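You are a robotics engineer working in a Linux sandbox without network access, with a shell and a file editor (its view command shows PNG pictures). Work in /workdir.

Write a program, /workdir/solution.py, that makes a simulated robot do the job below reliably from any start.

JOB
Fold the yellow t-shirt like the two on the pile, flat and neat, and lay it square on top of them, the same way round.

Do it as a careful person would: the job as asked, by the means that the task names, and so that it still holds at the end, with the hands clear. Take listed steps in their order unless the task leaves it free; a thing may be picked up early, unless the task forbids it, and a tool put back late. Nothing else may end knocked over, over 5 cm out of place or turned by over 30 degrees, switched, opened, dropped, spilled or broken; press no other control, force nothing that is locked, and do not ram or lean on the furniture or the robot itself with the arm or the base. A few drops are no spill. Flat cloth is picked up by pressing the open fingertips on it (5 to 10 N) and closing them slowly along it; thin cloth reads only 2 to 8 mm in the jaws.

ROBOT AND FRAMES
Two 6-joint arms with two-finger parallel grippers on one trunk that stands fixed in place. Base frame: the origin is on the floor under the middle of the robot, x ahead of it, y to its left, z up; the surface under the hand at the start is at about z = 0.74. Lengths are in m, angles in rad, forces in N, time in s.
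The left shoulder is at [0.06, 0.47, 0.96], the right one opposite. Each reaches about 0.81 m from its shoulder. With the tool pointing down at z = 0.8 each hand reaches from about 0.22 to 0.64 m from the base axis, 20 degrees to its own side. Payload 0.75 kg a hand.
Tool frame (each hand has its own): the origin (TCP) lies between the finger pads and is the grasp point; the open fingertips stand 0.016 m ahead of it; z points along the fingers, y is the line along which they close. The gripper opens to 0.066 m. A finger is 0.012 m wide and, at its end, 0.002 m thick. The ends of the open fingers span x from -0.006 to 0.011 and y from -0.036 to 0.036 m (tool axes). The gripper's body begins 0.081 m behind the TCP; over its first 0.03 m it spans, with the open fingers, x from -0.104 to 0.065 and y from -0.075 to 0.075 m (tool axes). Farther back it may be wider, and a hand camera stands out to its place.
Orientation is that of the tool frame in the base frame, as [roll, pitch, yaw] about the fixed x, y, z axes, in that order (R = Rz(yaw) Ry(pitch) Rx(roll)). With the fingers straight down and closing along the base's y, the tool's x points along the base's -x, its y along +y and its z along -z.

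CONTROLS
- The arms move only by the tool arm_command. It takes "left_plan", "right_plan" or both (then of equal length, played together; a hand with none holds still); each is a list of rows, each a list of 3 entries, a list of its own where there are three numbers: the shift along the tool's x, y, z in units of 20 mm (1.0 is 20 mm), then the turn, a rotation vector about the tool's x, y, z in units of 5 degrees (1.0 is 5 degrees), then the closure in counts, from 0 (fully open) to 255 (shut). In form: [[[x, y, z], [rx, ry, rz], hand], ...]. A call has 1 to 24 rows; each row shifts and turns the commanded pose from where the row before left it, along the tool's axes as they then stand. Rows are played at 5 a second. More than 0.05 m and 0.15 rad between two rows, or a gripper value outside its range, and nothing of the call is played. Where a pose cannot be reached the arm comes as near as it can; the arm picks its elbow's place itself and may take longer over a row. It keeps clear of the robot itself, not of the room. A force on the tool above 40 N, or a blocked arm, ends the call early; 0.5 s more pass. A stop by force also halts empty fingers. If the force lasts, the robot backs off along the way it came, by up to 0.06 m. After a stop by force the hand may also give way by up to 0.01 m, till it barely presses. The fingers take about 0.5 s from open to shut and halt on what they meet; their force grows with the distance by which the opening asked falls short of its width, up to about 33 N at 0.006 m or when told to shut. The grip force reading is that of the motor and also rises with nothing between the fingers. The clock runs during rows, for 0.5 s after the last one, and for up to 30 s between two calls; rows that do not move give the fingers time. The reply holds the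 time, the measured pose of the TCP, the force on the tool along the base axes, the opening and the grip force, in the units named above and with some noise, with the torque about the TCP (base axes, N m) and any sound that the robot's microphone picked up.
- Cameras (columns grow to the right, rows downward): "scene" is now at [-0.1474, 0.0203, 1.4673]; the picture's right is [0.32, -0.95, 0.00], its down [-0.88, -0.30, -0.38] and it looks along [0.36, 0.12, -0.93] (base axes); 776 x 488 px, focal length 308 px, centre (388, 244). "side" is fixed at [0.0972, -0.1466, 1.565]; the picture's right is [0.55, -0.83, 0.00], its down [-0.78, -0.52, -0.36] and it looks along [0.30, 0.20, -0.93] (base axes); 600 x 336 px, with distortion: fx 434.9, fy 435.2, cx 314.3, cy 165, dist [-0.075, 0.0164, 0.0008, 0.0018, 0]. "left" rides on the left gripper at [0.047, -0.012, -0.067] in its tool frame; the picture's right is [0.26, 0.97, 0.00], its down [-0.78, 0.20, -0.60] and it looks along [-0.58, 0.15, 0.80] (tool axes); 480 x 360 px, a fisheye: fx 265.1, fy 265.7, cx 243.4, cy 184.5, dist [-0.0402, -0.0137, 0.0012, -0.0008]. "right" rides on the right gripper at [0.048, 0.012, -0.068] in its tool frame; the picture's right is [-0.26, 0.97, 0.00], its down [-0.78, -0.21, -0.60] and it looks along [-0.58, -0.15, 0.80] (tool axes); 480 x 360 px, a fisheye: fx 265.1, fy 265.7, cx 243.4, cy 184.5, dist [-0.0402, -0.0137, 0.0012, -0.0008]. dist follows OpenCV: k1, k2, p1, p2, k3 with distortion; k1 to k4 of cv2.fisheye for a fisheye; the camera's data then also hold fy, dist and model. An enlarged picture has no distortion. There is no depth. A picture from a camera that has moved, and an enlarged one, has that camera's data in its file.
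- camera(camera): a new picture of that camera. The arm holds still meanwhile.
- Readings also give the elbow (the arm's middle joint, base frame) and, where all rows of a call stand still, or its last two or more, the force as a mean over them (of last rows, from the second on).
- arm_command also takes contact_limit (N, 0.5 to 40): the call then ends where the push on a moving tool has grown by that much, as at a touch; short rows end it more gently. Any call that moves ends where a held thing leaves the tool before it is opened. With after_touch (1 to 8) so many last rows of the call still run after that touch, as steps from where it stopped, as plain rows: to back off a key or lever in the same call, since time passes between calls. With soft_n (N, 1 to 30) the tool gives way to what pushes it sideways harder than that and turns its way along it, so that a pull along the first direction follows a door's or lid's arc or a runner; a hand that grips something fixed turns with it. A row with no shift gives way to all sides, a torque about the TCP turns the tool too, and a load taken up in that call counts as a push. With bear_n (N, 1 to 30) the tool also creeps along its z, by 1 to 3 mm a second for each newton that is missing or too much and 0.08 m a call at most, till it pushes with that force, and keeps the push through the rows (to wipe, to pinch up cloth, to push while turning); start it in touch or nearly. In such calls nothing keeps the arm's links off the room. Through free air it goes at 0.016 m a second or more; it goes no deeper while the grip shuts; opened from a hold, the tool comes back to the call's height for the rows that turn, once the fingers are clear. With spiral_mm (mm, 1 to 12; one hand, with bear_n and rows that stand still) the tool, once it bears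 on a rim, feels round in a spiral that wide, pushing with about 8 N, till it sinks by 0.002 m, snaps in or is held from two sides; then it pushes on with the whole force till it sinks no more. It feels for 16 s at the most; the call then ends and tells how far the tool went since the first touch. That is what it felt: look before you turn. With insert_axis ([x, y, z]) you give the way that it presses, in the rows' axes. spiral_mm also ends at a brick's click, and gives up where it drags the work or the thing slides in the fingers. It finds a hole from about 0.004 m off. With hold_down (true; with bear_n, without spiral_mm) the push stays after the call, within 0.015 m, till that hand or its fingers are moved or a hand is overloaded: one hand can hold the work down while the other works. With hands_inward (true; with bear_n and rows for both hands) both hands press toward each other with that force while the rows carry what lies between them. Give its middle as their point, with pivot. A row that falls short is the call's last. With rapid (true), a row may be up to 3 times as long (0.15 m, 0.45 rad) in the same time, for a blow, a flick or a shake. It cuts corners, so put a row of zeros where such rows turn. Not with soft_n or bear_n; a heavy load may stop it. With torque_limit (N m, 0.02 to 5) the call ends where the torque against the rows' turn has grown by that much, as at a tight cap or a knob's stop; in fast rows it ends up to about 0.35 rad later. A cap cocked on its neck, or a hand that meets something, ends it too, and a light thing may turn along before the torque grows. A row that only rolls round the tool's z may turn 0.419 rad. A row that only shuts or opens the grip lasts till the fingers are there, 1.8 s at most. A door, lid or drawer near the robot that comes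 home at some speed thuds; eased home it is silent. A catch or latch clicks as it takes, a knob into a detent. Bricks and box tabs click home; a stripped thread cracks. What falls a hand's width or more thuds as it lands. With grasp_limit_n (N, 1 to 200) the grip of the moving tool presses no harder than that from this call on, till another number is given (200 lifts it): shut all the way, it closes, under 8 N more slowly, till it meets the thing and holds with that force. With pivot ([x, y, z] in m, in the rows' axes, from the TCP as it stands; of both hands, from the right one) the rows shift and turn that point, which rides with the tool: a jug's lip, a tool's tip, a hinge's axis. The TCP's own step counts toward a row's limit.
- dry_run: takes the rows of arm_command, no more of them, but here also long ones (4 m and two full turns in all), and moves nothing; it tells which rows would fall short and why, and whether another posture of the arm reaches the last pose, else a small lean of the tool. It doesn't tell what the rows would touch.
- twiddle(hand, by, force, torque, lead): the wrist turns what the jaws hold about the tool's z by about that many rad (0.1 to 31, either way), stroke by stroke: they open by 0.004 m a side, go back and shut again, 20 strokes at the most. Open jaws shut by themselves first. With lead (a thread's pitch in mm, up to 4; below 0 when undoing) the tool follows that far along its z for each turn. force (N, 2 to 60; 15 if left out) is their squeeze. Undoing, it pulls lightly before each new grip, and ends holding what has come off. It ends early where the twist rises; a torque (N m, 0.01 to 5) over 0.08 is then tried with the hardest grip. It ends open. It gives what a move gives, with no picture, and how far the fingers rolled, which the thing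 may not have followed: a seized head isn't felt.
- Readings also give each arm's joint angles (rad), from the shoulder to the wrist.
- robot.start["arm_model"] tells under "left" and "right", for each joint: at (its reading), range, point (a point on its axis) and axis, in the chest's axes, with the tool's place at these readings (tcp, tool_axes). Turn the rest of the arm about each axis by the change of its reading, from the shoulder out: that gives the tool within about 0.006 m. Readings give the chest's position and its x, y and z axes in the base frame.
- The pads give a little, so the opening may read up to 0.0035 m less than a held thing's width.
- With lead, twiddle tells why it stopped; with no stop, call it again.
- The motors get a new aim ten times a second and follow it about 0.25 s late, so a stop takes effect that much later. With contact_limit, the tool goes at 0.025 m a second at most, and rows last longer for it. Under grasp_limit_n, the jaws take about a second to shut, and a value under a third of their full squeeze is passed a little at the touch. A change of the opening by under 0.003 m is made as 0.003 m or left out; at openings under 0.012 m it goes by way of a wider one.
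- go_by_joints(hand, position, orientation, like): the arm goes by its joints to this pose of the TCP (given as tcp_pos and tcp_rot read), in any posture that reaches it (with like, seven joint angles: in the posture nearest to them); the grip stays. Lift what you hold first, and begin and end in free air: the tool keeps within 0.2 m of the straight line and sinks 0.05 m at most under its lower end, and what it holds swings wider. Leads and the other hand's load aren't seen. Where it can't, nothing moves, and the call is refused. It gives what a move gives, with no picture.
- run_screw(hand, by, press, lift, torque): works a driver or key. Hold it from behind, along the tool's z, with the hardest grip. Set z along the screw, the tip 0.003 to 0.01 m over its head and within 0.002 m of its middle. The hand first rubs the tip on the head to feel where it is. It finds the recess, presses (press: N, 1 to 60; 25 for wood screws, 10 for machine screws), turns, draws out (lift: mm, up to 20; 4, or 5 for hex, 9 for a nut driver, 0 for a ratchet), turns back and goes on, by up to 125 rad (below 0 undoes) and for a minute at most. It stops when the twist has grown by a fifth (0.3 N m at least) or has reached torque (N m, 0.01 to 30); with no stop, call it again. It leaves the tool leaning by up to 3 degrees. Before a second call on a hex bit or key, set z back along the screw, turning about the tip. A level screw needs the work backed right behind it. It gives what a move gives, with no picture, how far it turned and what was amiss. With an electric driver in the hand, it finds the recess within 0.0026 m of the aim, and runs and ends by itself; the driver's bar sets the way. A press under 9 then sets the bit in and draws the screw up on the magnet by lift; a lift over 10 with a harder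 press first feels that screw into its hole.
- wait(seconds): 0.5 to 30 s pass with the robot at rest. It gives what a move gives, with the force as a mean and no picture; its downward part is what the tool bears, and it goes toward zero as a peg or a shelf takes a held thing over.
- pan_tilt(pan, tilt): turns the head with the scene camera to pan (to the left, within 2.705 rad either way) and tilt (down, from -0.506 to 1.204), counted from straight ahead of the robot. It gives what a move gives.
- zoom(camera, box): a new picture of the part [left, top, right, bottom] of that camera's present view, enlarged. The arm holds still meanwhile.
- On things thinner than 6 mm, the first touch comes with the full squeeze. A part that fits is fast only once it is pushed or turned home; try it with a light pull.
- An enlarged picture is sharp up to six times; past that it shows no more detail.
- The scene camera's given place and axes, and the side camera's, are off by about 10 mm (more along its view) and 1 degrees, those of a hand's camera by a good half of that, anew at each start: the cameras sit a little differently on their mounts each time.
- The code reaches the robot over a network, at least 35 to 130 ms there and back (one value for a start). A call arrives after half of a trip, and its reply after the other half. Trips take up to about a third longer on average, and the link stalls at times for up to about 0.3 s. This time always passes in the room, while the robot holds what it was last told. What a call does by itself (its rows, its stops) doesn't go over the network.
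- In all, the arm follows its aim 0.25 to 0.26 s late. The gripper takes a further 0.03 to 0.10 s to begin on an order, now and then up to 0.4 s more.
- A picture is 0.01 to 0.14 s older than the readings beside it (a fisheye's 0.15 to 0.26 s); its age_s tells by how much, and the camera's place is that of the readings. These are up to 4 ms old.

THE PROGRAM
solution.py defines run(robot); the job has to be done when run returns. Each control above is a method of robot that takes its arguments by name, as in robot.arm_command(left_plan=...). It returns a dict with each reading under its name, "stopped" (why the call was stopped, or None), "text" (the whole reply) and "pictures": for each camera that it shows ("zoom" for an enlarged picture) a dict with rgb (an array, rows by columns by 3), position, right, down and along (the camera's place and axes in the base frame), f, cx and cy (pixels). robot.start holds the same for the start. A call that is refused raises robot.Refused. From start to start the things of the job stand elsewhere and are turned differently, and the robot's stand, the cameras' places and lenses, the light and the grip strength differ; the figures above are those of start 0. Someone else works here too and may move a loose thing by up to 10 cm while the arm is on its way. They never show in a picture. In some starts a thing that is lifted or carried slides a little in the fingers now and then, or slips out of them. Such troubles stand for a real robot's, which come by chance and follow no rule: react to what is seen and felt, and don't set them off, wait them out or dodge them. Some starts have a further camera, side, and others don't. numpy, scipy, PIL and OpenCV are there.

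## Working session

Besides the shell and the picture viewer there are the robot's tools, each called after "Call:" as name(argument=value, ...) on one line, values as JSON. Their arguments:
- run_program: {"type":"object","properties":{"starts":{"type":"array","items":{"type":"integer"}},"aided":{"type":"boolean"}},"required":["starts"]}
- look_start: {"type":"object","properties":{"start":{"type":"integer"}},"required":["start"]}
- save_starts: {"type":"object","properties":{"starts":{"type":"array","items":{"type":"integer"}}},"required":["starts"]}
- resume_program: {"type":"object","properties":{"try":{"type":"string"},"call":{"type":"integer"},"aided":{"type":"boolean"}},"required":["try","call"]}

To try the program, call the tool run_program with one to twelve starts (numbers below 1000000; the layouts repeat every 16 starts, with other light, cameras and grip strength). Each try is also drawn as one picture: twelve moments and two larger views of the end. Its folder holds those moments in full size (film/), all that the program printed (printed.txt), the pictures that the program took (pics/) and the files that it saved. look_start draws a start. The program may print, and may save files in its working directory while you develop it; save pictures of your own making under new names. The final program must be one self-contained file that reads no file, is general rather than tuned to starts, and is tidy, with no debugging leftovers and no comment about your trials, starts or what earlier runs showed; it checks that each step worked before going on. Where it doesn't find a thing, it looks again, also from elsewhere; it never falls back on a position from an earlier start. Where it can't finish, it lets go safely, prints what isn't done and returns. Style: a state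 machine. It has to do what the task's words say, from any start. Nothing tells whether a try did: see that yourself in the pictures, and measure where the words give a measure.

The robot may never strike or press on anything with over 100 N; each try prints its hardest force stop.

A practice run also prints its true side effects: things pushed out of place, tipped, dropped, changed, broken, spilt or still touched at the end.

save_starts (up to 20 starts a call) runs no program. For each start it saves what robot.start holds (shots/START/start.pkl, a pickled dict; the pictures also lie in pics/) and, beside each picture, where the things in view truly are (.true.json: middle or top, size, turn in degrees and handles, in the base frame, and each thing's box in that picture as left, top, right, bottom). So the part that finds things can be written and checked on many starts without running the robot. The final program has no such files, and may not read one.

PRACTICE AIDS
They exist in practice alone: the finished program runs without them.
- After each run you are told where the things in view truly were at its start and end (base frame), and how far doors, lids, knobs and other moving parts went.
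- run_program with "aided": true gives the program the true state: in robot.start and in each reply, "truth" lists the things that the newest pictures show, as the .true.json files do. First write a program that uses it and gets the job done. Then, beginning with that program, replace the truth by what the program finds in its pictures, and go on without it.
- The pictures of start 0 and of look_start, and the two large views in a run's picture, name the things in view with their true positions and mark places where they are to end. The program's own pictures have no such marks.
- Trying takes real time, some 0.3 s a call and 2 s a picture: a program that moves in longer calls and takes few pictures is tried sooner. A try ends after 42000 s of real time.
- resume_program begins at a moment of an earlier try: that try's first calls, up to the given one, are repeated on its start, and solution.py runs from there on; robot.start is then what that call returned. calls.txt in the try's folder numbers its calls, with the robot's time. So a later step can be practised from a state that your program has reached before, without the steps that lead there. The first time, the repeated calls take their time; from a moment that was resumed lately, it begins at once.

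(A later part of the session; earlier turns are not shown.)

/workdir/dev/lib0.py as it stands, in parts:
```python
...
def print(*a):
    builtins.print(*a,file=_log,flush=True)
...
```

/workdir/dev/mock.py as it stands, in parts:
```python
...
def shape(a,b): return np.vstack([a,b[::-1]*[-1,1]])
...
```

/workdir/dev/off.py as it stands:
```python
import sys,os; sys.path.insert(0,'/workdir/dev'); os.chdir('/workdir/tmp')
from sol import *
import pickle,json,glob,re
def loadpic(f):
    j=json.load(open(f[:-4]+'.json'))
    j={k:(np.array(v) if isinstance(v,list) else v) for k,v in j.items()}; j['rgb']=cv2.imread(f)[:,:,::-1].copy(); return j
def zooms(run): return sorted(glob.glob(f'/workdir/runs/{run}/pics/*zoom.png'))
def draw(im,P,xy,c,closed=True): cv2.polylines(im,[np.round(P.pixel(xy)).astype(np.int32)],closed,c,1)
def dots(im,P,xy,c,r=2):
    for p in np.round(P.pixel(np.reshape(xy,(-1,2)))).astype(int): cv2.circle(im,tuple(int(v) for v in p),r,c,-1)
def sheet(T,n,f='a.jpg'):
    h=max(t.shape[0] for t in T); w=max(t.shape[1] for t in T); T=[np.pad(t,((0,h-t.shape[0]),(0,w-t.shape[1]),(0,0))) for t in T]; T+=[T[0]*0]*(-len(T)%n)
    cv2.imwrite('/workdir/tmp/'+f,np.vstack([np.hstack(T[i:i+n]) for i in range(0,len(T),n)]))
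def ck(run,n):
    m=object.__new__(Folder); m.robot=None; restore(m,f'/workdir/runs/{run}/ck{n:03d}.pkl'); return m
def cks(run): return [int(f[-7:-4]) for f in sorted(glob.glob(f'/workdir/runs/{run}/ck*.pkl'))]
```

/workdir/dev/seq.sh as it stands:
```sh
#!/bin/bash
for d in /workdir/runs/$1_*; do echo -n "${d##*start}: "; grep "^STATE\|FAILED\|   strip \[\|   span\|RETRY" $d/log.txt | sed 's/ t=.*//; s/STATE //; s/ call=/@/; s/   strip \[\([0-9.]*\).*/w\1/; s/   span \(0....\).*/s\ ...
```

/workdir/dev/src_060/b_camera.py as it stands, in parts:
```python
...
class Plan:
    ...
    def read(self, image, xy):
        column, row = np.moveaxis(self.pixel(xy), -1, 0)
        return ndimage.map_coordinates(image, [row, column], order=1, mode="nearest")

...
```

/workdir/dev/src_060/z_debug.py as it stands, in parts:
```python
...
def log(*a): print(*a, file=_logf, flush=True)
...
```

```bash
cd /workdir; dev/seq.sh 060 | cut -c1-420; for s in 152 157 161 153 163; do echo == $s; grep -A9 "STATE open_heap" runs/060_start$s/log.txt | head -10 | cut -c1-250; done
```

```text
152: assess@8 open_heap@12 R['left'] !stopped in row 3 (left hand): ! recover@22 assess@26 open_heap@30 !stopped in row 3 (left hand): ! recover@33 assess@37 open_heap@41 !stopped in row 3 (left hand): ! recover@44 assess@48 open_heap@52 !stopped in row 3 (left hand): ! recover@55 assess@59 open_heap@63 !stopped in row 3 (left hand): ! recover@66 assess@70 open_heap@74 !stopped in row 3 (left hand): ! recover@77 asse
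153: assess@8 open_heap@12 draw_off_pile@12 assess@18 open_heap@22 spread@26 s0.389 lay_open@34 assess@36 hang_by_crease@40 stretch_crease@44 s0.346 check_strip@51 w0.17 take_strip@55 lay_on_pile@59 flatten@69 check_pile@76 
154: assess@8 open_heap@12 spread@16 !stopped in row 1 (left hand): ! recover@20 assess@27 open_heap@31 !stopped in row 3 (left hand): ! recover@34 assess@38 open_heap@42 !stopped in row 3 (left hand): ! recover@45 assess@49 open_heap@53 !stopped in row 3 (left hand): ! recover@56 assess@60 open_heap@64 !stopped in row 3 (left hand): ! recover@67 assess@71 open_heap@75 !stopped in row 3 (left hand): ! recover@78 asse
155: assess@8 open_heap@12 spread@17 s0.390 lay_open@25 assess@27 hang_by_crease@31 stretch_crease@35 s0.333 check_strip@41 w0.171 fetch_pile@45 check_strip@48 w0.172 take_strip@52 lay_on_pile@56 flatten@66 check_pile@75 return_pile@80 
156: assess@10 open_heap@14 spread@18 s0.388 lay_open@26 assess@28 hang_by_crease@32 stretch_crease@36 s0.347 check_strip@43 w0.154 fetch_pile@47 check_strip@50 w0.154 take_strip@54 lay_on_pile@58 flatten@68 check_pile@75 return_pile@78 
157: assess@8 open_heap@12 !stopped in row 3 (left hand): ! recover@15 assess@19 open_heap@23 !stopped in row 3 (left hand): ! recover@26 assess@30 open_heap@34 !stopped in row 3 (left hand): ! recover@37 assess@41 open_heap@45 !stopped in row 3 (left hand): ! recover@48 assess@52 open_heap@56 !stopped in row 3 (left hand): ! recover@59 assess@63 open_heap@67 !stopped in row 3 (left hand): ! recover@70 assess@74 open
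158: assess@8 open_heap@12 draw_off_pile@12 assess@18 open_heap@22 spread@27 s0.388 lay_open@35 assess@37 hang_by_crease@41 stretch_crease@45 s0.337 check_strip@51 w0.161 take_strip@55 lay_on_pile@59 flatten@69 check_pile@76 
159: assess@8 open_heap@12 spread@16 s0.386 lay_open@24 assess@26 hang_by_crease@30 stretch_crease@34 s0.345 check_strip@41 w0.164 take_strip@45 lay_on_pile@49 flatten@59 check_pile@68 
160: assess@8 open_heap@12 draw_off_pile@12 assess@18 open_heap@22 spread@27 s0.390 lay_open@35 assess@37 hang_by_crease@41 stretch_crease@45 !stopped in row 6 (right hand):! recover@47 assess@54 open_heap@58 spread@62 s0.383 lay_open@69 assess@71 open_heap@75 R['left'] spread@88 s0.388 lay_open@93 assess@95 open_heap@99 spread@103 s0.384 lay_open@106 assess@108 open_heap@112 
161: assess@8 open_heap@12 !stopped in row 3 (left hand): ! recover@15 assess@19 open_heap@23 !stopped in row 3 (left hand): ! recover@26 assess@30 open_heap@34 !stopped in row 3 (left hand): ! recover@37 assess@41 open_heap@45 !stopped in row 3 (left hand): ! recover@48 assess@52 open_heap@56 !stopped in row 3 (left hand): ! recover@59 assess@63 open_heap@67 !stopped in row 3 (left hand): ! recover@70 assess@74 open
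162: assess@8 open_heap@12 spread@17 s0.387 lay_open@25 assess@27 hang_by_crease@31 stretch_crease@35 s0.347 check_strip@42 w0.173 take_strip@46 lay_on_pile@50 flatten@60 check_pile@69 
163: assess@8 open_heap@12 spread@16 s0.390 lay_open@24 assess@26 hang_by_crease@30 stretch_crease@34 s0.334 check_strip@40 w0.146 take_strip@44 lay_on_pile@48 flatten@58 check_pile@65 
== 152
STATE open_heap call=12 t=12.5 real=40
   pinch left meet [0.291 0.205] place [0.285 0.205] cost 0.26 fingers [ 0.058 -0.642 -0.765] y [0.996 0.09  0.   ] right meet [0.435 0.046] place [0.441 0.047] cost 0.30 fingers [-0.086  0.558 -0.825] y [-0.988 -0.152 -0.   ]
  . t=16.9 real=53 n=16 l:[0.287 0.207 0.788] lag[2 2 3] F[-5  3  4] o=40.0 r:[0.441 0.046 0.786] lag[ 0 -1  1] F[ -9 -10   4] o=45.0
  . t=18.2 real=90 n=3 l:[0.287 0.207 0.746] lag[3 3 8] F[-11  12  24] o=39.6 r:[0.443 0.048 0.748] lag[ 2  0 10] F[-13 -16  12] o=44.3
   roll left -0.8 T[0.54, -0.29, 0.36] right 0.1 T[-0.28, 0.06, 0.06]
  . t=19.2 real=115 n=9 l:[0.287 0.206 0.746] lag[ -3   3 -24] F[ 2 -1  0] o=40.0 r:[0.443 0.048 0.748] lag[  8   1 -22] F[-6 -7  3] o=44.3
   TEXT ['time_s: 19.2', 'stops so far: 1, the hardest at 47 N', 'stopped in row 3 (left hand): the force on the tool passed its limit at 47 N (the readings are from after the stop); the commanded pose is now the measured one']
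  . t=20.3 real=142 n=9 l:[0.289 0.206 0.746] lag[ -1   3 -24] F[-1  0  1] o=40.3 r:[0.444 0.049 0.748] lag[  9   2 -22] F[-7 -7  4] o=44.6
   TEXT ['time_s: 20.3', 'stops so far: 2, the hardest at 47 N', 'stopped in row 3 (left hand): the force on the tool passed its limit at 46 N (the readings are from after the stop); the commanded pose is now the measured one']
  . t=22.7 real=198 n=9 l:[0.288 0.202 0.766] lag[-1 -1 -4] F[ 5 -3 -8] o=0.0 r:[0.437 0.044 0.757] lag[  2  -3 -13] F[13 13 -8] o=1.8
== 157
STATE open_heap call=12 t=11.7 real=38
   pinch left meet [0.303 0.122] place [0.297 0.12 ] cost 0.19 fingers [ 0.118 -0.552 -0.825] y [0.978 0.208 0.   ] right meet [ 0.382 -0.073] place [ 0.388 -0.074] cost 0.46 fingers [ 0.05   0.291 -0.955] y [-0.985  0.17  -0.   ]
  . t=15.5 real=48 n=12 l:[0.297 0.122 0.786] lag[0 2 1] F[-3  6  4] o=39.9 r:[ 0.388 -0.077  0.786] lag[ 0 -3  1] F[-5 -6  4] o=44.8
  . t=17.0 real=86 n=3 l:[0.299 0.121 0.75 ] lag[ 1  2 12] F[-2  1  1] o=39.9 r:[ 0.389 -0.073  0.745] lag[ 1 -1  7] F[ 2  4 -1] o=44.8
   TEXT ['time_s: 17.0', 'stops so far: 1, the hardest at 50 N', 'stopped in row 3 (left hand): the force on the tool passed its limit at 50 N (the readings are from after the stop); the commanded pose is now the measured one']
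   FAILED stopped in row 3 (left hand): the force on the tool passed its limit at 50 N (the readings are from after the stop); the commanded pose is now the measured one
STATE recover call=15 t=17.0 real=86
STATE release call=15 t=17.0 real=86
  . t=18.8 real=146 n=5 l:[0.295 0.148 0.882] lag[-4  2 -8] F[-1  0 -6] o=31.9
  . t=20.6 real=191 n=5 r:[ 0.386 -0.103  0.88 ] lag[ -3  -5 -10] F[ 1  1 -6] o=31.9
== 161
STATE open_heap call=12 t=11.2 real=37
   pinch left meet [0.419 0.079] place [0.413 0.078] cost 0.28 fingers [ 0.016 -0.564 -0.825] y [1.    0.029 0.   ] right meet [ 0.467 -0.135] place [ 0.472 -0.138] cost 0.33 fingers [ 0.328  0.46  -0.825] y [-0.814  0.581 -0.   ]
  . t=14.9 real=47 n=12 l:[0.412 0.08  0.788] lag[-1  2  3] F[-6  6  4] o=40.0 r:[ 0.47  -0.139  0.787] lag[-2 -1  2] F[-5 -4  5] o=45.0
  . t=16.4 real=90 n=3 l:[0.415 0.079 0.756] lag[ 1  1 18] F[3 0 4] o=40.8 r:[ 0.476 -0.135  0.747] lag[2 2 9] F[ 2  1 -2] o=45.1
   TEXT ['time_s: 16.4', 'stops so far: 1, the hardest at 40 N', 'stopped in row 3 (left hand): the force on the tool passed its limit at 40 N (the readings are from after the stop); the commanded pose is now the measured one']
   FAILED stopped in row 3 (left hand): the force on the tool passed its limit at 40 N (the readings are from after the stop); the commanded pose is now the measured one
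STATE recover call=15 t=16.4 real=90
STATE release call=15 t=16.4 real=90
  . t=18.2 real=149 n=5 l:[0.412 0.106 0.879] lag[ -2   2 -11] F[ 1  0 -7] o=31.8
  . t=19.9 real=192 n=5 r:[ 0.472 -0.163  0.878] lag[ -4  -3 -12] F[ 1  0 -6] o=32.0
== 153
STATE open_heap call=12 t=12.2 real=40
STATE draw_off_pile call=12 t=12.2 real=40
   pinch left meet [0.328 0.021] place [0.322 0.019] cost 0.10 fingers [ 0.231 -0.515 -0.825] y [ 0.913  0.409 -0.   ]
  . t=16.1 real=49 n=12 l:[0.324 0.021 0.787] lag[1 2 2] F[-4  5  5] o=40.0
  . t=17.5 real=68 n=3 l:[0.322 0.015 0.744] lag[ 0 -2  6] F[-4  7 10] o=39.8
   roll left -0.1 T[0.17, 0.06, -0.07]
  . t=20.4 real=148 n=9 l:[0.326 0.022 0.758] lag[ -1   2 -12] F[ 3 -4 -8] o=3.3
  . t=21.9 real=185 n=4 l:[0.314 0.11  0.756] lag[ 0 -1 -4] F[ 5 -7 -9] o=3.3
  . t=23.9 real=227 n=6 l:[0.308 0.137 0.834] lag[-3  1 -6] F[ 0 -1 -6] o=22.2
STATE assess call=18 t=23.9 real=227
== 163
STATE open_heap call=12 t=11.4 real=38
   pinch left meet [0.307 0.109] place [0.301 0.107] cost 0.19 fingers [ 0.11  -0.554 -0.825] y [0.981 0.196 0.   ] right meet [ 0.384 -0.087] place [ 0.389 -0.088] cost 0.24 fingers [ 0.123  0.463 -0.878] y [-0.967  0.256  0.   ]
  . t=14.9 real=45 n=11 l:[0.3   0.107 0.789] lag[-1  0  4] F[-4  6  4] o=40.0 r:[ 0.391 -0.09   0.789] lag[ 1 -2  4] F[-6 -6  3] o=45.1
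  . t=16.1 real=76 n=3 l:[0.304 0.106 0.742] lag[ 3 -1  4] F[-6 10 12] o=39.8 r:[ 0.391 -0.086  0.745] lag[3 2 7] F[-2 -3  6] o=45.1
   roll left -0.2 T[0.47, -0.26, 0.21] right 0.3 T[-0.06, 0.27, 0.19]
  . t=18.5 real=162 n=9 l:[0.307 0.106 0.765] lag[ 0 -3 -5] F[ 7 -6 -8] o=3.2 r:[ 0.386 -0.085  0.764] lag[ 3  1 -6] F[ 7  6 -7] o=2.3
STATE spread call=16 t=18.5 real=162
   spot [0.52 0.15] [1. 0.]
  . t=20.0 real=204 n=3 l:[0.304 0.111 0.86 ] lag[ -3   2 -10] F[-2  0 -7] o=3.2 r:[ 0.379 -0.09   0.858] lag[ -3  -4 -12] F[ 0  0 -6] o=2.3
  . t=21.9 real=262 n=7 l:[0.269 0.27  1.073] lag[-1  0 -7] F[ 0  0 -6] o=3.2 r:[0.268 0.027 1.08 ] lag[-2 -3  0] F[ -7 -14  -8] o=2.3
```

```bash
cd /workdir; ls runs/060_start157 runs/060_start157/film runs/060_start157/pics | head -80; sed -n 12,18p runs/060_start157/calls.txt | cut -c1-400
```

```text
runs/060_start157:
calls.txt
ck000.pkl
ck008.pkl
ck012.pkl
ck015.pkl
ck019.pkl
ck023.pkl
ck026.pkl
ck030.pkl
ck034.pkl
ck037.pkl
ck041.pkl
ck045.pkl
ck048.pkl
ck052.pkl
ck056.pkl
ck059.pkl
ck063.pkl
ck067.pkl
ck070.pkl
ck074.pkl
ck078.pkl
ck081.pkl
ck085.pkl
ck089.pkl
ck092.pkl
ck096.pkl
film
film.png
log.txt
mont0.jpg
pics
printed.txt
solution.py
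v00_assess.jpg
v01_assess.jpg
v02_assess.jpg
v03_assess.jpg
v04_assess.jpg
v05_assess.jpg
v06_assess.jpg
v07_assess.jpg

runs/060_start157/film:
00_0s.png
01_12s.png
02_23s.png
03_30s.png
04_44s.png
05_58s.png
06_72s.png
07_83s.png
08_94s.png
09_101s.png
10_115s.png
11_125s.png

runs/060_start157/pics:
000_left.json
000_left.png
000_right.json
000_right.png
000_scene.json
000_scene.png
000_side.json
000_side.png
003_scene.json
003_scene.png
004_zoom.json
004_zoom.png
006_zoom.json
006_zoom.png
008_zoom.json
008_zoom.png
011_zoom.json
011_zoom.png
012_zoom.json
012_zoom.png
013_zoom.json
12 12.2 s zoom
13 15.5 s arm_command
14 15.6 s zoom
15 17.0 s arm_command
16 18.8 s arm_command
17 20.6 s arm_command
18 22.8 s go_by_joints
```

View /workdir/runs/060_start157/film.png

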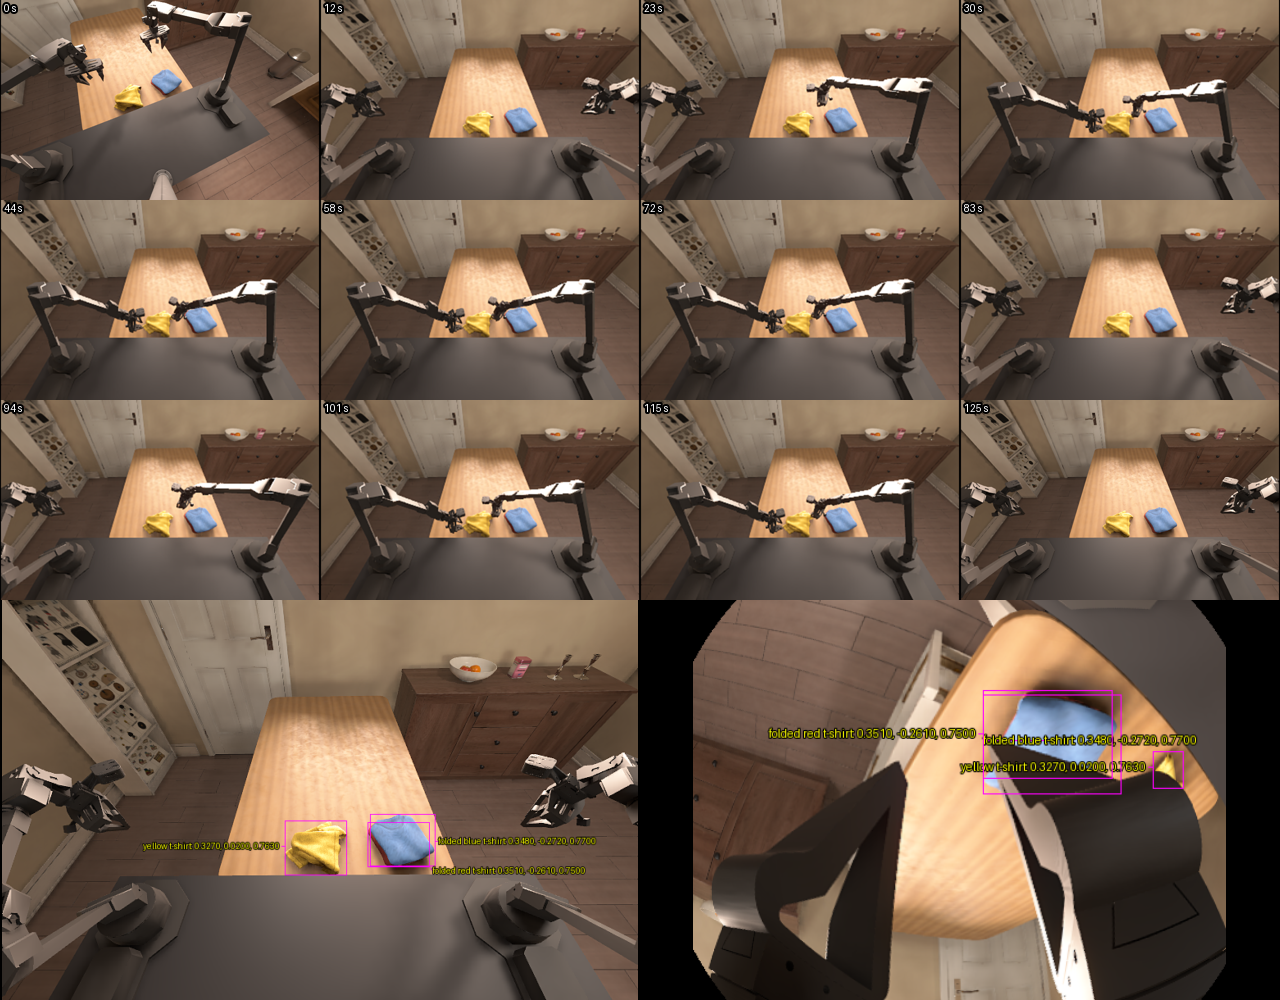

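```bash
cd /workdir; for d in runs/054_* runs/060_*; do python3 - $d <<'EOF'
import sys,re
L=open(sys.argv[1]+'/log.txt').read().splitlines()
i=[k for k,l in enumerate(L) if l.startswith('   pinch left') and ' right meet' in l][0]
f=re.findall(r'fingers \[[^\]]*?(-0\.\d+) *\]',L[i])
print(sys.argv[1][-3:],f,'|',re.sub(r'.*n=3 ','',L[i+2])[:150],'STOP' if 'TEXT' in L[i+3] else '', 'press-stop' if any('TEXT' in l for l in L[i+4:i+7]) else '')
EOF
done; grep -h -B1 "TEXT" runs/060_start{155,158,160,162}/log.txt | cut -c1-260
```

```text
140 ['-0.955', '-0.955'] | l:[0.396 0.112 0.745] lag[6 0 7] F[-1  1  6] o=40.0 r:[ 0.444 -0.096  0.748] lag[ 0 -3 10] F[-14 -14  20] o=45.8  press-stop
141 ['-0.955', '-0.955'] | l:[0.296 0.121 0.742] lag[2 2 4] F[-3  6  8] o=40.0 r:[ 0.391 -0.074  0.745] lag[6 0 7] F[-2 -3  7] o=45.0  press-stop
142 ['-0.955', '-0.98'] | l:[0.407 0.056 0.745] lag[ 2 -4  7] F[ 0 -1  3] o=40.0 r:[ 0.494 -0.12   0.744] lag[1 5 6] F[0 1 4] o=45.0  
143 ['-0.955', '-0.955'] | l:[0.385 0.2   0.743] lag[ 3 -3  5] F[ 1 -1  6] o=40.2 r:[0.436 0.    0.742] lag[1 0 4] F[-6 -6  4] o=44.9  
144 ['-0.955', '-0.995'] | l:[0.317 0.025 0.741] lag[2 2 3] F[-4  8  5] o=40.0 r:[ 0.455 -0.145  0.744] lag[3 3 6] F[-4 -3  8] o=45.0  
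145 ['-0.955', '-0.955'] | l:[0.419 0.074 0.75 ] lag[ 0 -2 12] F[-8  8 16] o=41.1 r:[ 0.479 -0.13   0.746] lag[5 2 8] F[ 0 -1  9] o=45.1  
146 ['-0.955', '-0.825'] | l:[0.431 0.219 0.742] lag[ 2 -3  4] F[-1  0  4] o=40.1 r:[0.521 0.027 0.741] lag[0 0 3] F[-13 -12   6] o=44.9  
147 ['-0.955', '-0.955'] | l:[0.3   0.108 0.741] lag[0 1 3] F[-5  6  4] o=40.0 r:[ 0.387 -0.088  0.743] lag[0 0 5] F[-7 -7  7] o=45.1  
148 ['-0.955', '-0.955'] | l:[0.356 0.108 0.743] lag[-1  2  5] F[-5  6  4] o=39.9 r:[ 0.44 -0.09  0.74] lag[ 0 -2  2] F[-8 -7  5] o=45.0  
149 ['-0.955', '-0.921'] | l:[0.365 0.077 0.742] lag[-1  1  4] F[-2  2  3] o=40.0 r:[ 0.54  -0.059  0.749] lag[ 4  1 11] F[-12 -10  10] o=45.0  
150 ['-0.955', '-0.825'] | l:[0.332 0.149 0.742] lag[ 4 -3  4] F[1 0 4] o=40.0 r:[0.507 0.024 0.741] lag[ 0 -2  3] F[-12 -12   7] o=45.0  
151 ['-0.955', '-0.955'] | l:[ 0.338 -0.096  0.741] lag[0 1 3] F[-7 15  5] o=40.2 r:[ 0.48  -0.263  0.745] lag[ 4 -3  7] F[-1 -2 10] o=45.2  
152 ['-0.765', '-0.825'] | l:[0.287 0.207 0.746] lag[3 3 8] F[-11  12  24] o=39.6 r:[0.443 0.048 0.748] lag[ 2  0 10] F[-13 -16  12] o=44.3  press-stop
153 ['-0.825', '-0.825'] | l:[0.308 0.109 0.743] lag[0 0 5] F[-6 10 12] o=40.0 r:[ 0.421 -0.073  0.747] lag[0 3 9] F[-7 -6 12] o=45.1  
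154 ['-0.825', '-0.825'] | l:[ 0.522 -0.011  0.748] lag[ 1  1 10] F[-15  16  14] o=45.2 r:[ 0.516 -0.201  0.741] lag[-2 -1  3] F[-9 -5  5] o=40.0  
155 ['-0.825', '-0.765'] | l:[0.41  0.108 0.746] lag[1 1 8] F[-11  11  16] o=40.9 r:[ 0.451 -0.096  0.744] lag[0 3 6] F[-6 -4  8] o=45.1  press-stop
156 ['-0.825', '-0.878'] | l:[0.392 0.111 0.748] lag[ 1 -5 10] F[-6  4 12] o=39.7 r:[ 0.445 -0.092  0.751] lag[ 2  3 13] F[-10  -9  17] o=45.6  
157 ['-0.825', '-0.955'] | l:[0.299 0.121 0.75 ] lag[ 1  2 12] F[-2  1  1] o=39.9 r:[ 0.389 -0.073  0.745] lag[ 1 -1  7] F[ 2  4 -1] o=44.8 STOP 
158 ['-0.765', '-0.955'] | l:[0.393 0.148 0.745] lag[-1 -3  7] F[-9  8 15] o=40.9 r:[ 0.479 -0.05   0.745] lag[ 1 -1  7] F[-9 -9  8] o=45.1  press-stop
159 ['-0.825', '-0.955'] | l:[0.386 0.199 0.745] lag[ 0 -2  7] F[-5  4 11] o=39.7 r:[0.434 0.001 0.742] lag[-2  1  4] F[-7 -7  4] o=45.0  
160 ['-0.765', '-0.955'] | l:[0.298 0.12  0.747] lag[ 1 -2  9] F[-8 12 17] o=40.3 r:[ 0.417 -0.07   0.747] lag[2 1 9] F[-6 -6 12] o=45.1  press-stop
161 ['-0.825', '-0.825'] | l:[0.415 0.079 0.756] lag[ 1  1 18] F[3 0 4] o=40.8 r:[ 0.476 -0.135  0.747] lag[2 2 9] F[ 2  1 -2] o=45.1 STOP 
162 ['-0.825', '-0.825'] | l:[0.428 0.222 0.746] lag[-1 -2  8] F[-12   8  17] o=40.9 r:[0.52  0.027 0.741] lag[0 1 3] F[-13 -12   6] o=44.8  press-stop
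163 ['-0.825', '-0.878'] | l:[0.304 0.106 0.742] lag[ 3 -1  4] F[-6 10 12] o=39.8 r:[ 0.391 -0.086  0.745] lag[3 2 7] F[-2 -3  6] o=45.1  
  . t=18.4 real=138 n=9 l:[0.41  0.108 0.746] lag[ -5   1 -24] F[-1  0  0] o=35.8 r:[ 0.452 -0.093  0.744] lag[  6   4 -26] F[ 3  3 -1] o=26.9
   TEXT ['time_s: 18.4', 'stops so far: 1, the hardest at 46 N', 'stopped in row 5 (left hand): the force on the tool passed its limit at 46 N (the readings are from after the stop); the commanded pose is now the measured one']
--
  . t=30.9 real=320 n=9 l:[0.393 0.147 0.745] lag[ -7  -5 -25] F[ 2  0 -1] o=36.1 r:[ 0.48  -0.048  0.745] lag[  8   1 -25] F[-3 -3  1] o=36.4
   TEXT ['time_s: 30.9', 'stops so far: 1, the hardest at 55 N', 'stopped in row 4 (left hand): the force on the tool passed its limit at 55 N (the readings are from after the stop); the commanded pose is now the measured one']
--
  . t=33.3 real=364 n=9 l:[0.299 0.116 0.747] lag[ -4  -7 -23] F[ 3 -3 -2] o=35.2 r:[ 0.416 -0.067  0.747] lag[  7   3 -23] F[-1 -1  3] o=27.3
   TEXT ['time_s: 33.3', 'stops so far: 1, the hardest at 57 N', 'stopped in row 5 (left hand): the force on the tool passed its limit at 57 N (the readings are from after the stop); the commanded pose is now the measured one']
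--
  . t=64.5 real=940 n=6 l:[0.606 0.057 1.022] lag[  1   7 -48] F[0 1 3] o=4.2 r:[0.28  0.053 1.032] lag[  0   3 -38] F[1 6 4] o=0.0
   TEXT ['time_s: 64.5', 'stops so far: 1, the hardest at 57 N', 'stopped in row 6 (right hand): the held thing left the tool; the commanded pose is now the measured one']
--
  . t=112.3 real=1561 n=9 l:[0.522 0.307 0.748] lag[-12   4 -22] F[-4  2  2] o=46.2 r:[ 0.501 -0.07   0.75 ] lag[  6  -5 -20] F[0 0 1] o=40.7
   TEXT ['time_s: 112.3', 'stops so far: 2, the hardest at 57 N', 'stopped in row 2 (left hand): the force on the tool passed its limit at 40 N (the readings are from after the stop); the commanded pose is now the measured one']
--
  . t=20.8 real=129 n=9 l:[0.429 0.221 0.746] lag[ -6  -4 -24] F[ 1 -1  1] o=32.5 r:[0.524 0.027 0.74 ] lag[ 10  -2 -30] F[-1 -4  0] o=27.7
   TEXT ['time_s: 20.8', 'stops so far: 1, the hardest at 46 N', 'stopped in row 5 (left hand): the force on the tool passed its limit at 46 N (the readings are from after the stop); the commanded pose is now the measured one']
```

```bash
cd /workdir/dev; python3 shape.py 060; grep -h "result size\|packet edges" ../runs/060_*/log.txt | cut -c1-220
```

```text
060 153 strip 0.17 u -98 89 v -100 107 size 187x207 minrect 187x206 fill 0.84 median w 176 fold w 168 out 5 5
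060 155 strip 0.172 u -106 100 v -92 112 size 207x203 minrect 201x203 fill 0.86 median w 193 fold w 186 out 3 12
060 156 strip 0.154 u -91 85 v -97 106 size 177x202 minrect 176x201 fill 0.86 median w 164 fold w 153 out 8 3
060 158 strip 0.161 u -103 71 v -97 98 size 175x195 minrect 171x194 fill 0.89 median w 164 fold w 163 out 9 1
060 159 strip 0.164 u -95 88 v -102 102 size 183x204 minrect 184x200 fill 0.84 median w 167 fold w 162 out 10 5
060 162 strip 0.173 u -121 92 v -88 100 size 213x189 minrect 183x205 fill 0.75 median w 183 fold w 170 out 21 11
060 163 strip 0.146 u -102 82 v -101 110 size 184x211 minrect 184x207 fill 0.85 median w 170 fold w 158 out 8 6
   result size [0.012 0.013] low [-0.011 -0.   ] high [0.001 0.013] turn -5.0 out 0.009
   packet edges L [96. 98. 99. 96. 93. 90. 93. 94.] R [91. 91. 90. 87. 84. 81. 79. 73.] ends [[-89, -87, -96], [106, 102, 90]] print [10. -8.]
   result size [0.033 0.014] low [-0.021  0.007] high [0.012 0.02 ] turn 3.0 out 0.005
   packet edges L [101. 105. 106. 105. 103. 100.  98.  96.] R [ 86.  88.  87. 101. 101.  98.  92.  84.] ends [[-82, -88, -86], [109, 113, 101]] print [-22. -12.]
   result size [-0.001  0.008] low [-0.001  0.004] high [-0.002  0.011] turn 2.0 out 0.004
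   packet edges L [92. 90. 88. 86. 84. 83. 80. 80.] R [88. 88. 87. 85. 83. 82. 79. 78.] ends [[-88, -84, -93], [102, 106, 93]] print [  6. -11.]
   result size [-0.     0.006] low [-0.014 -0.   ] high [-0.015  0.005] turn 2.0 out 0.005
   packet edges L [103. 102. 100.  97.  93.  91.  93.  92.] R [70. 69. 69. 71. 72. 73. 72. 72.] ends [[-96, -88, -97], [93, 100, 87]] print [ -5. -19.]
   result size [0.007 0.01 ] low [-0.005 -0.001] high [0.002 0.01 ] turn -4.0 out 0.008
   packet edges L [95. 95. 89. 86. 83. 82. 85. 84.] R [89. 89. 87. 86. 81. 78. 78. 78.] ends [[-94, -91, -96], [94, 103, 94]] print [  4. -13.]
   result size [ 0.026 -0.007] low [-0.025  0.014] high [0.001 0.007] turn 1.0 out 0.011
   packet edges L [111. 122. 113. 106.  99.  94.  95.  90.] R [64. 68. 90. 94. 89. 85. 80. 77.] ends [[-70, -72, -81], [97, 103, 94]] print [-14. -25.]
   result size [0.008 0.017] low [-0.013 -0.001] high [-0.005  0.017] turn 0.0 out 0.008
   packet edges L [102. 102. 100.  97.  93.  90.  89.  87.] R [84. 82. 81. 78. 77. 75. 73. 70.] ends [[-96, -92, -93], [107, 109, 96]] print [ 3. -6.]
```

View /workdir/tmp/a.jpg

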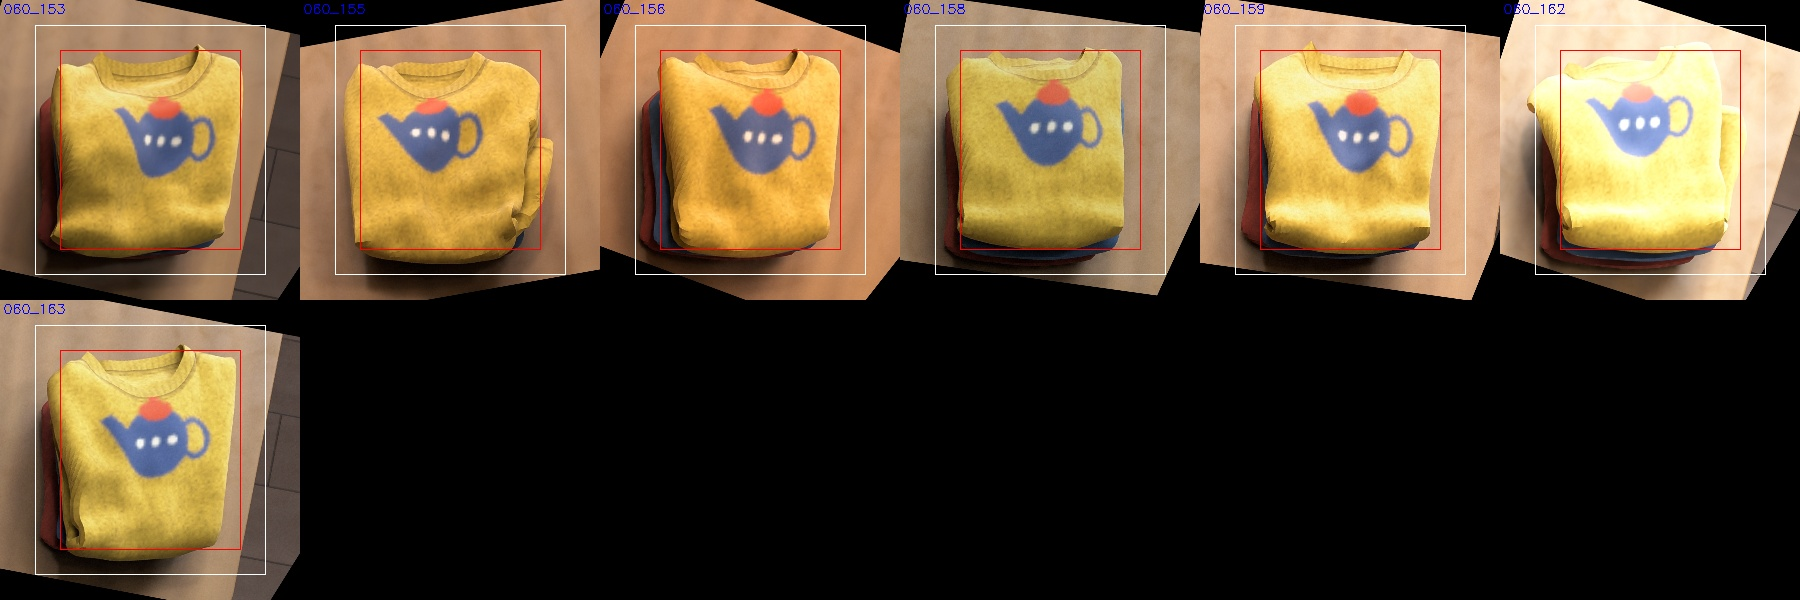

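```bash
cd /workdir; python3 -c "
import cv2,numpy as np,glob
R=[]
for s in (155,162,153):
    F=[f for f in sorted(glob.glob(f'runs/060_start{s}/v*.jpg')) if any(k in f for k in ('check_strip','packet','over','laid','flatten'))]
    F=F[-5:]
    T=[]
    for f in F:
        im=cv2.imread(f); h,w=im.shape[:2]; k=390/min(h,w); im=cv2.resize(im,None,fx=k,fy=k); h,w=im.shape[:2]; im=im[(h-390)//2:(h-390)//2+390,(w-390)//2:(w-390)//2+390].copy(); cv2.putText(im,f'{s} '+f[-20:],(3,14),0,.5,(255,0,0),2); T.append(im)
    R.append(np.hstack(T))
cv2.imwrite('tmp/a.jpg',np.vstack(R))"; for s in 155 162; do grep -A14 "STATE take_strip" runs/060_start$s/log.txt | cut -c1-240; done
```

```text
STATE take_strip call=52 t=72.8 real=962
   pinch left meet [0.452 0.156] place [0.446 0.156] cost 0.36 fingers [-0.013 -0.479 -0.878] y [ 1.    -0.026 -0.   ] right meet [0.449 0.03 ] place [0.443 0.03 ] cost 0.37 fingers [ 0.015  0.564 -0.825] y [-1.     0.026  0.   ]
  . t=76.9 real=969 n=15 l:[0.446 0.159 0.79 ] lag[0 3 5] F[-7  4  3] o=58.5 r:[0.445 0.025 0.787] lag[ 2 -5  2] F[-8 -8  3] o=57.7
  . t=78.3 real=988 n=3 l:[0.448 0.155 0.748] lag[ 2  0 10] F[-7  5 13] o=58.8 r:[0.443 0.029 0.742] lag[ 2 -4  4] F[-8 -9  7] o=58.0
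   roll left -0.3 T[0.11, 0.38, -0.22] right 0.2 T[-0.17, 0.21, 0.22]
  . t=81.2 real=1071 n=9 l:[0.448 0.154 0.763] lag[-4  0 -7] F[ 5 -3 -8] o=7.0 r:[0.445 0.028 0.755] lag[ -3  -5 -15] F[ 9  8 -9] o=4.8
STATE lay_on_pile call=56 t=81.2 real=1071
  . t=83.4 real=1132 n=8 l:[0.444 0.155 0.999] lag[ -8  -7 -11] F[ 0 -4 -6] o=6.7 r:[0.44  0.03  0.992] lag[ -8   6 -18] F[ 1  5 -6] o=4.8
   pile ends [29.117 32.338 33.413 30.191] [0.797 0.865 1.579 0.759]
   pile ends [28.03  33.553 36.401 30.879] [0.748 0.813 1.681 0.758]
   pile again [0. 0.]
  . t=86.5 real=1215 n=10 l:[ 0.454 -0.175  0.973] lag[-15  -7   0] F[-15  14   0] o=6.7 r:[ 0.442 -0.301  0.978] lag[-4  4  5] F[0 2 4] o=4.8
  . t=90.4 real=1341 n=15 l:[ 0.285 -0.138  0.804] lag[-5 -1 -6] F[  7 -14  -5] o=6.7 r:[ 0.265 -0.271  0.811] lag[-1  2  5] F[-4  5  4] o=4.5
  . t=92.4 real=1387 n=6 l:[ 0.295 -0.09   0.876] lag[ -3   2 -15] F[ 4 -7 -7] o=29.7 r:[ 0.259 -0.317  0.886] lag[1 1 1] F[ 5  0 -6] o=29.7
STATE flatten call=66 t=92.4 real=1387
STATE take_strip call=46 t=66.0 real=990
   pinch left meet [0.482 0.181] place [0.476 0.18 ] cost 0.37 fingers [ 0.004 -0.479 -0.878] y [1.    0.009 0.   ] right meet [0.483 0.062] place [0.477 0.063] cost 0.86 fingers [ 0.091  0.638 -0.765] y [-0.99   0.141  0.   ]
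  . t=70.5 real=998 n=17 l:[0.476 0.184 0.787] lag[0 4 2] F[-7  4  5] o=58.0 r:[0.474 0.062 0.789] lag[-3 -1  4] F[-11 -10   4] o=58.0
  . t=71.8 real=1019 n=3 l:[0.479 0.179 0.747] lag[2 1 9] F[-9  5 14] o=58.2 r:[0.477 0.066 0.744] lag[-2  2  6] F[-10 -10   7] o=58.0
   roll left 0.1 T[0.11, 0.54, -0.14] right -0.4 T[-0.16, 0.08, 0.17]
  . t=74.2 real=1098 n=9 l:[0.478 0.18  0.759] lag[ -4   2 -11] F[ 7 -4 -7] o=5.0 r:[0.48  0.064 0.757] lag[ -6   1 -13] F[10 10 -7] o=5.3
STATE lay_on_pile call=50 t=74.2 real=1098
  . t=76.4 real=1159 n=8 l:[0.478 0.181 0.996] lag[ -4  -6 -14] F[ 0 -3 -6] o=5.0 r:[0.473 0.064 0.994] lag[-10   8 -16] F[ 2  4 -6] o=5.3
   pile ends [28.289 32.092 37.123 33.32 ] [0.785 0.862 1.598 0.755]
   pile ends [28.907 33.173 38.34  34.075] [0.728 0.817 1.727 0.728]
   pile again [-0. -0.]
  . t=79.4 real=1264 n=10 l:[ 0.608 -0.091  0.969] lag[-4 -6 -4] F[-15  14  -1] o=4.5 r:[ 0.643 -0.2    0.976] lag[-7 10  3] F[-21   1  -1] o=5.3
  . t=82.8 real=1393 n=13 l:[ 0.443 -0.134  0.803] lag[ 5  3 -8] F[ 7 -9 -5] o=4.5 r:[ 0.468 -0.25   0.8  ] lag[-7 12 -4] F[10  3 -9] o=5.0
  . t=84.7 real=1433 n=6 l:[ 0.426 -0.09   0.875] lag[  1   3 -17] F[ 7 -7 -6] o=29.7 r:[ 0.486 -0.3    0.879] lag[-2  5 -6] F[10 -1 -6] o=30.2
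STATE flatten call=60 t=84.7 real=1433
```

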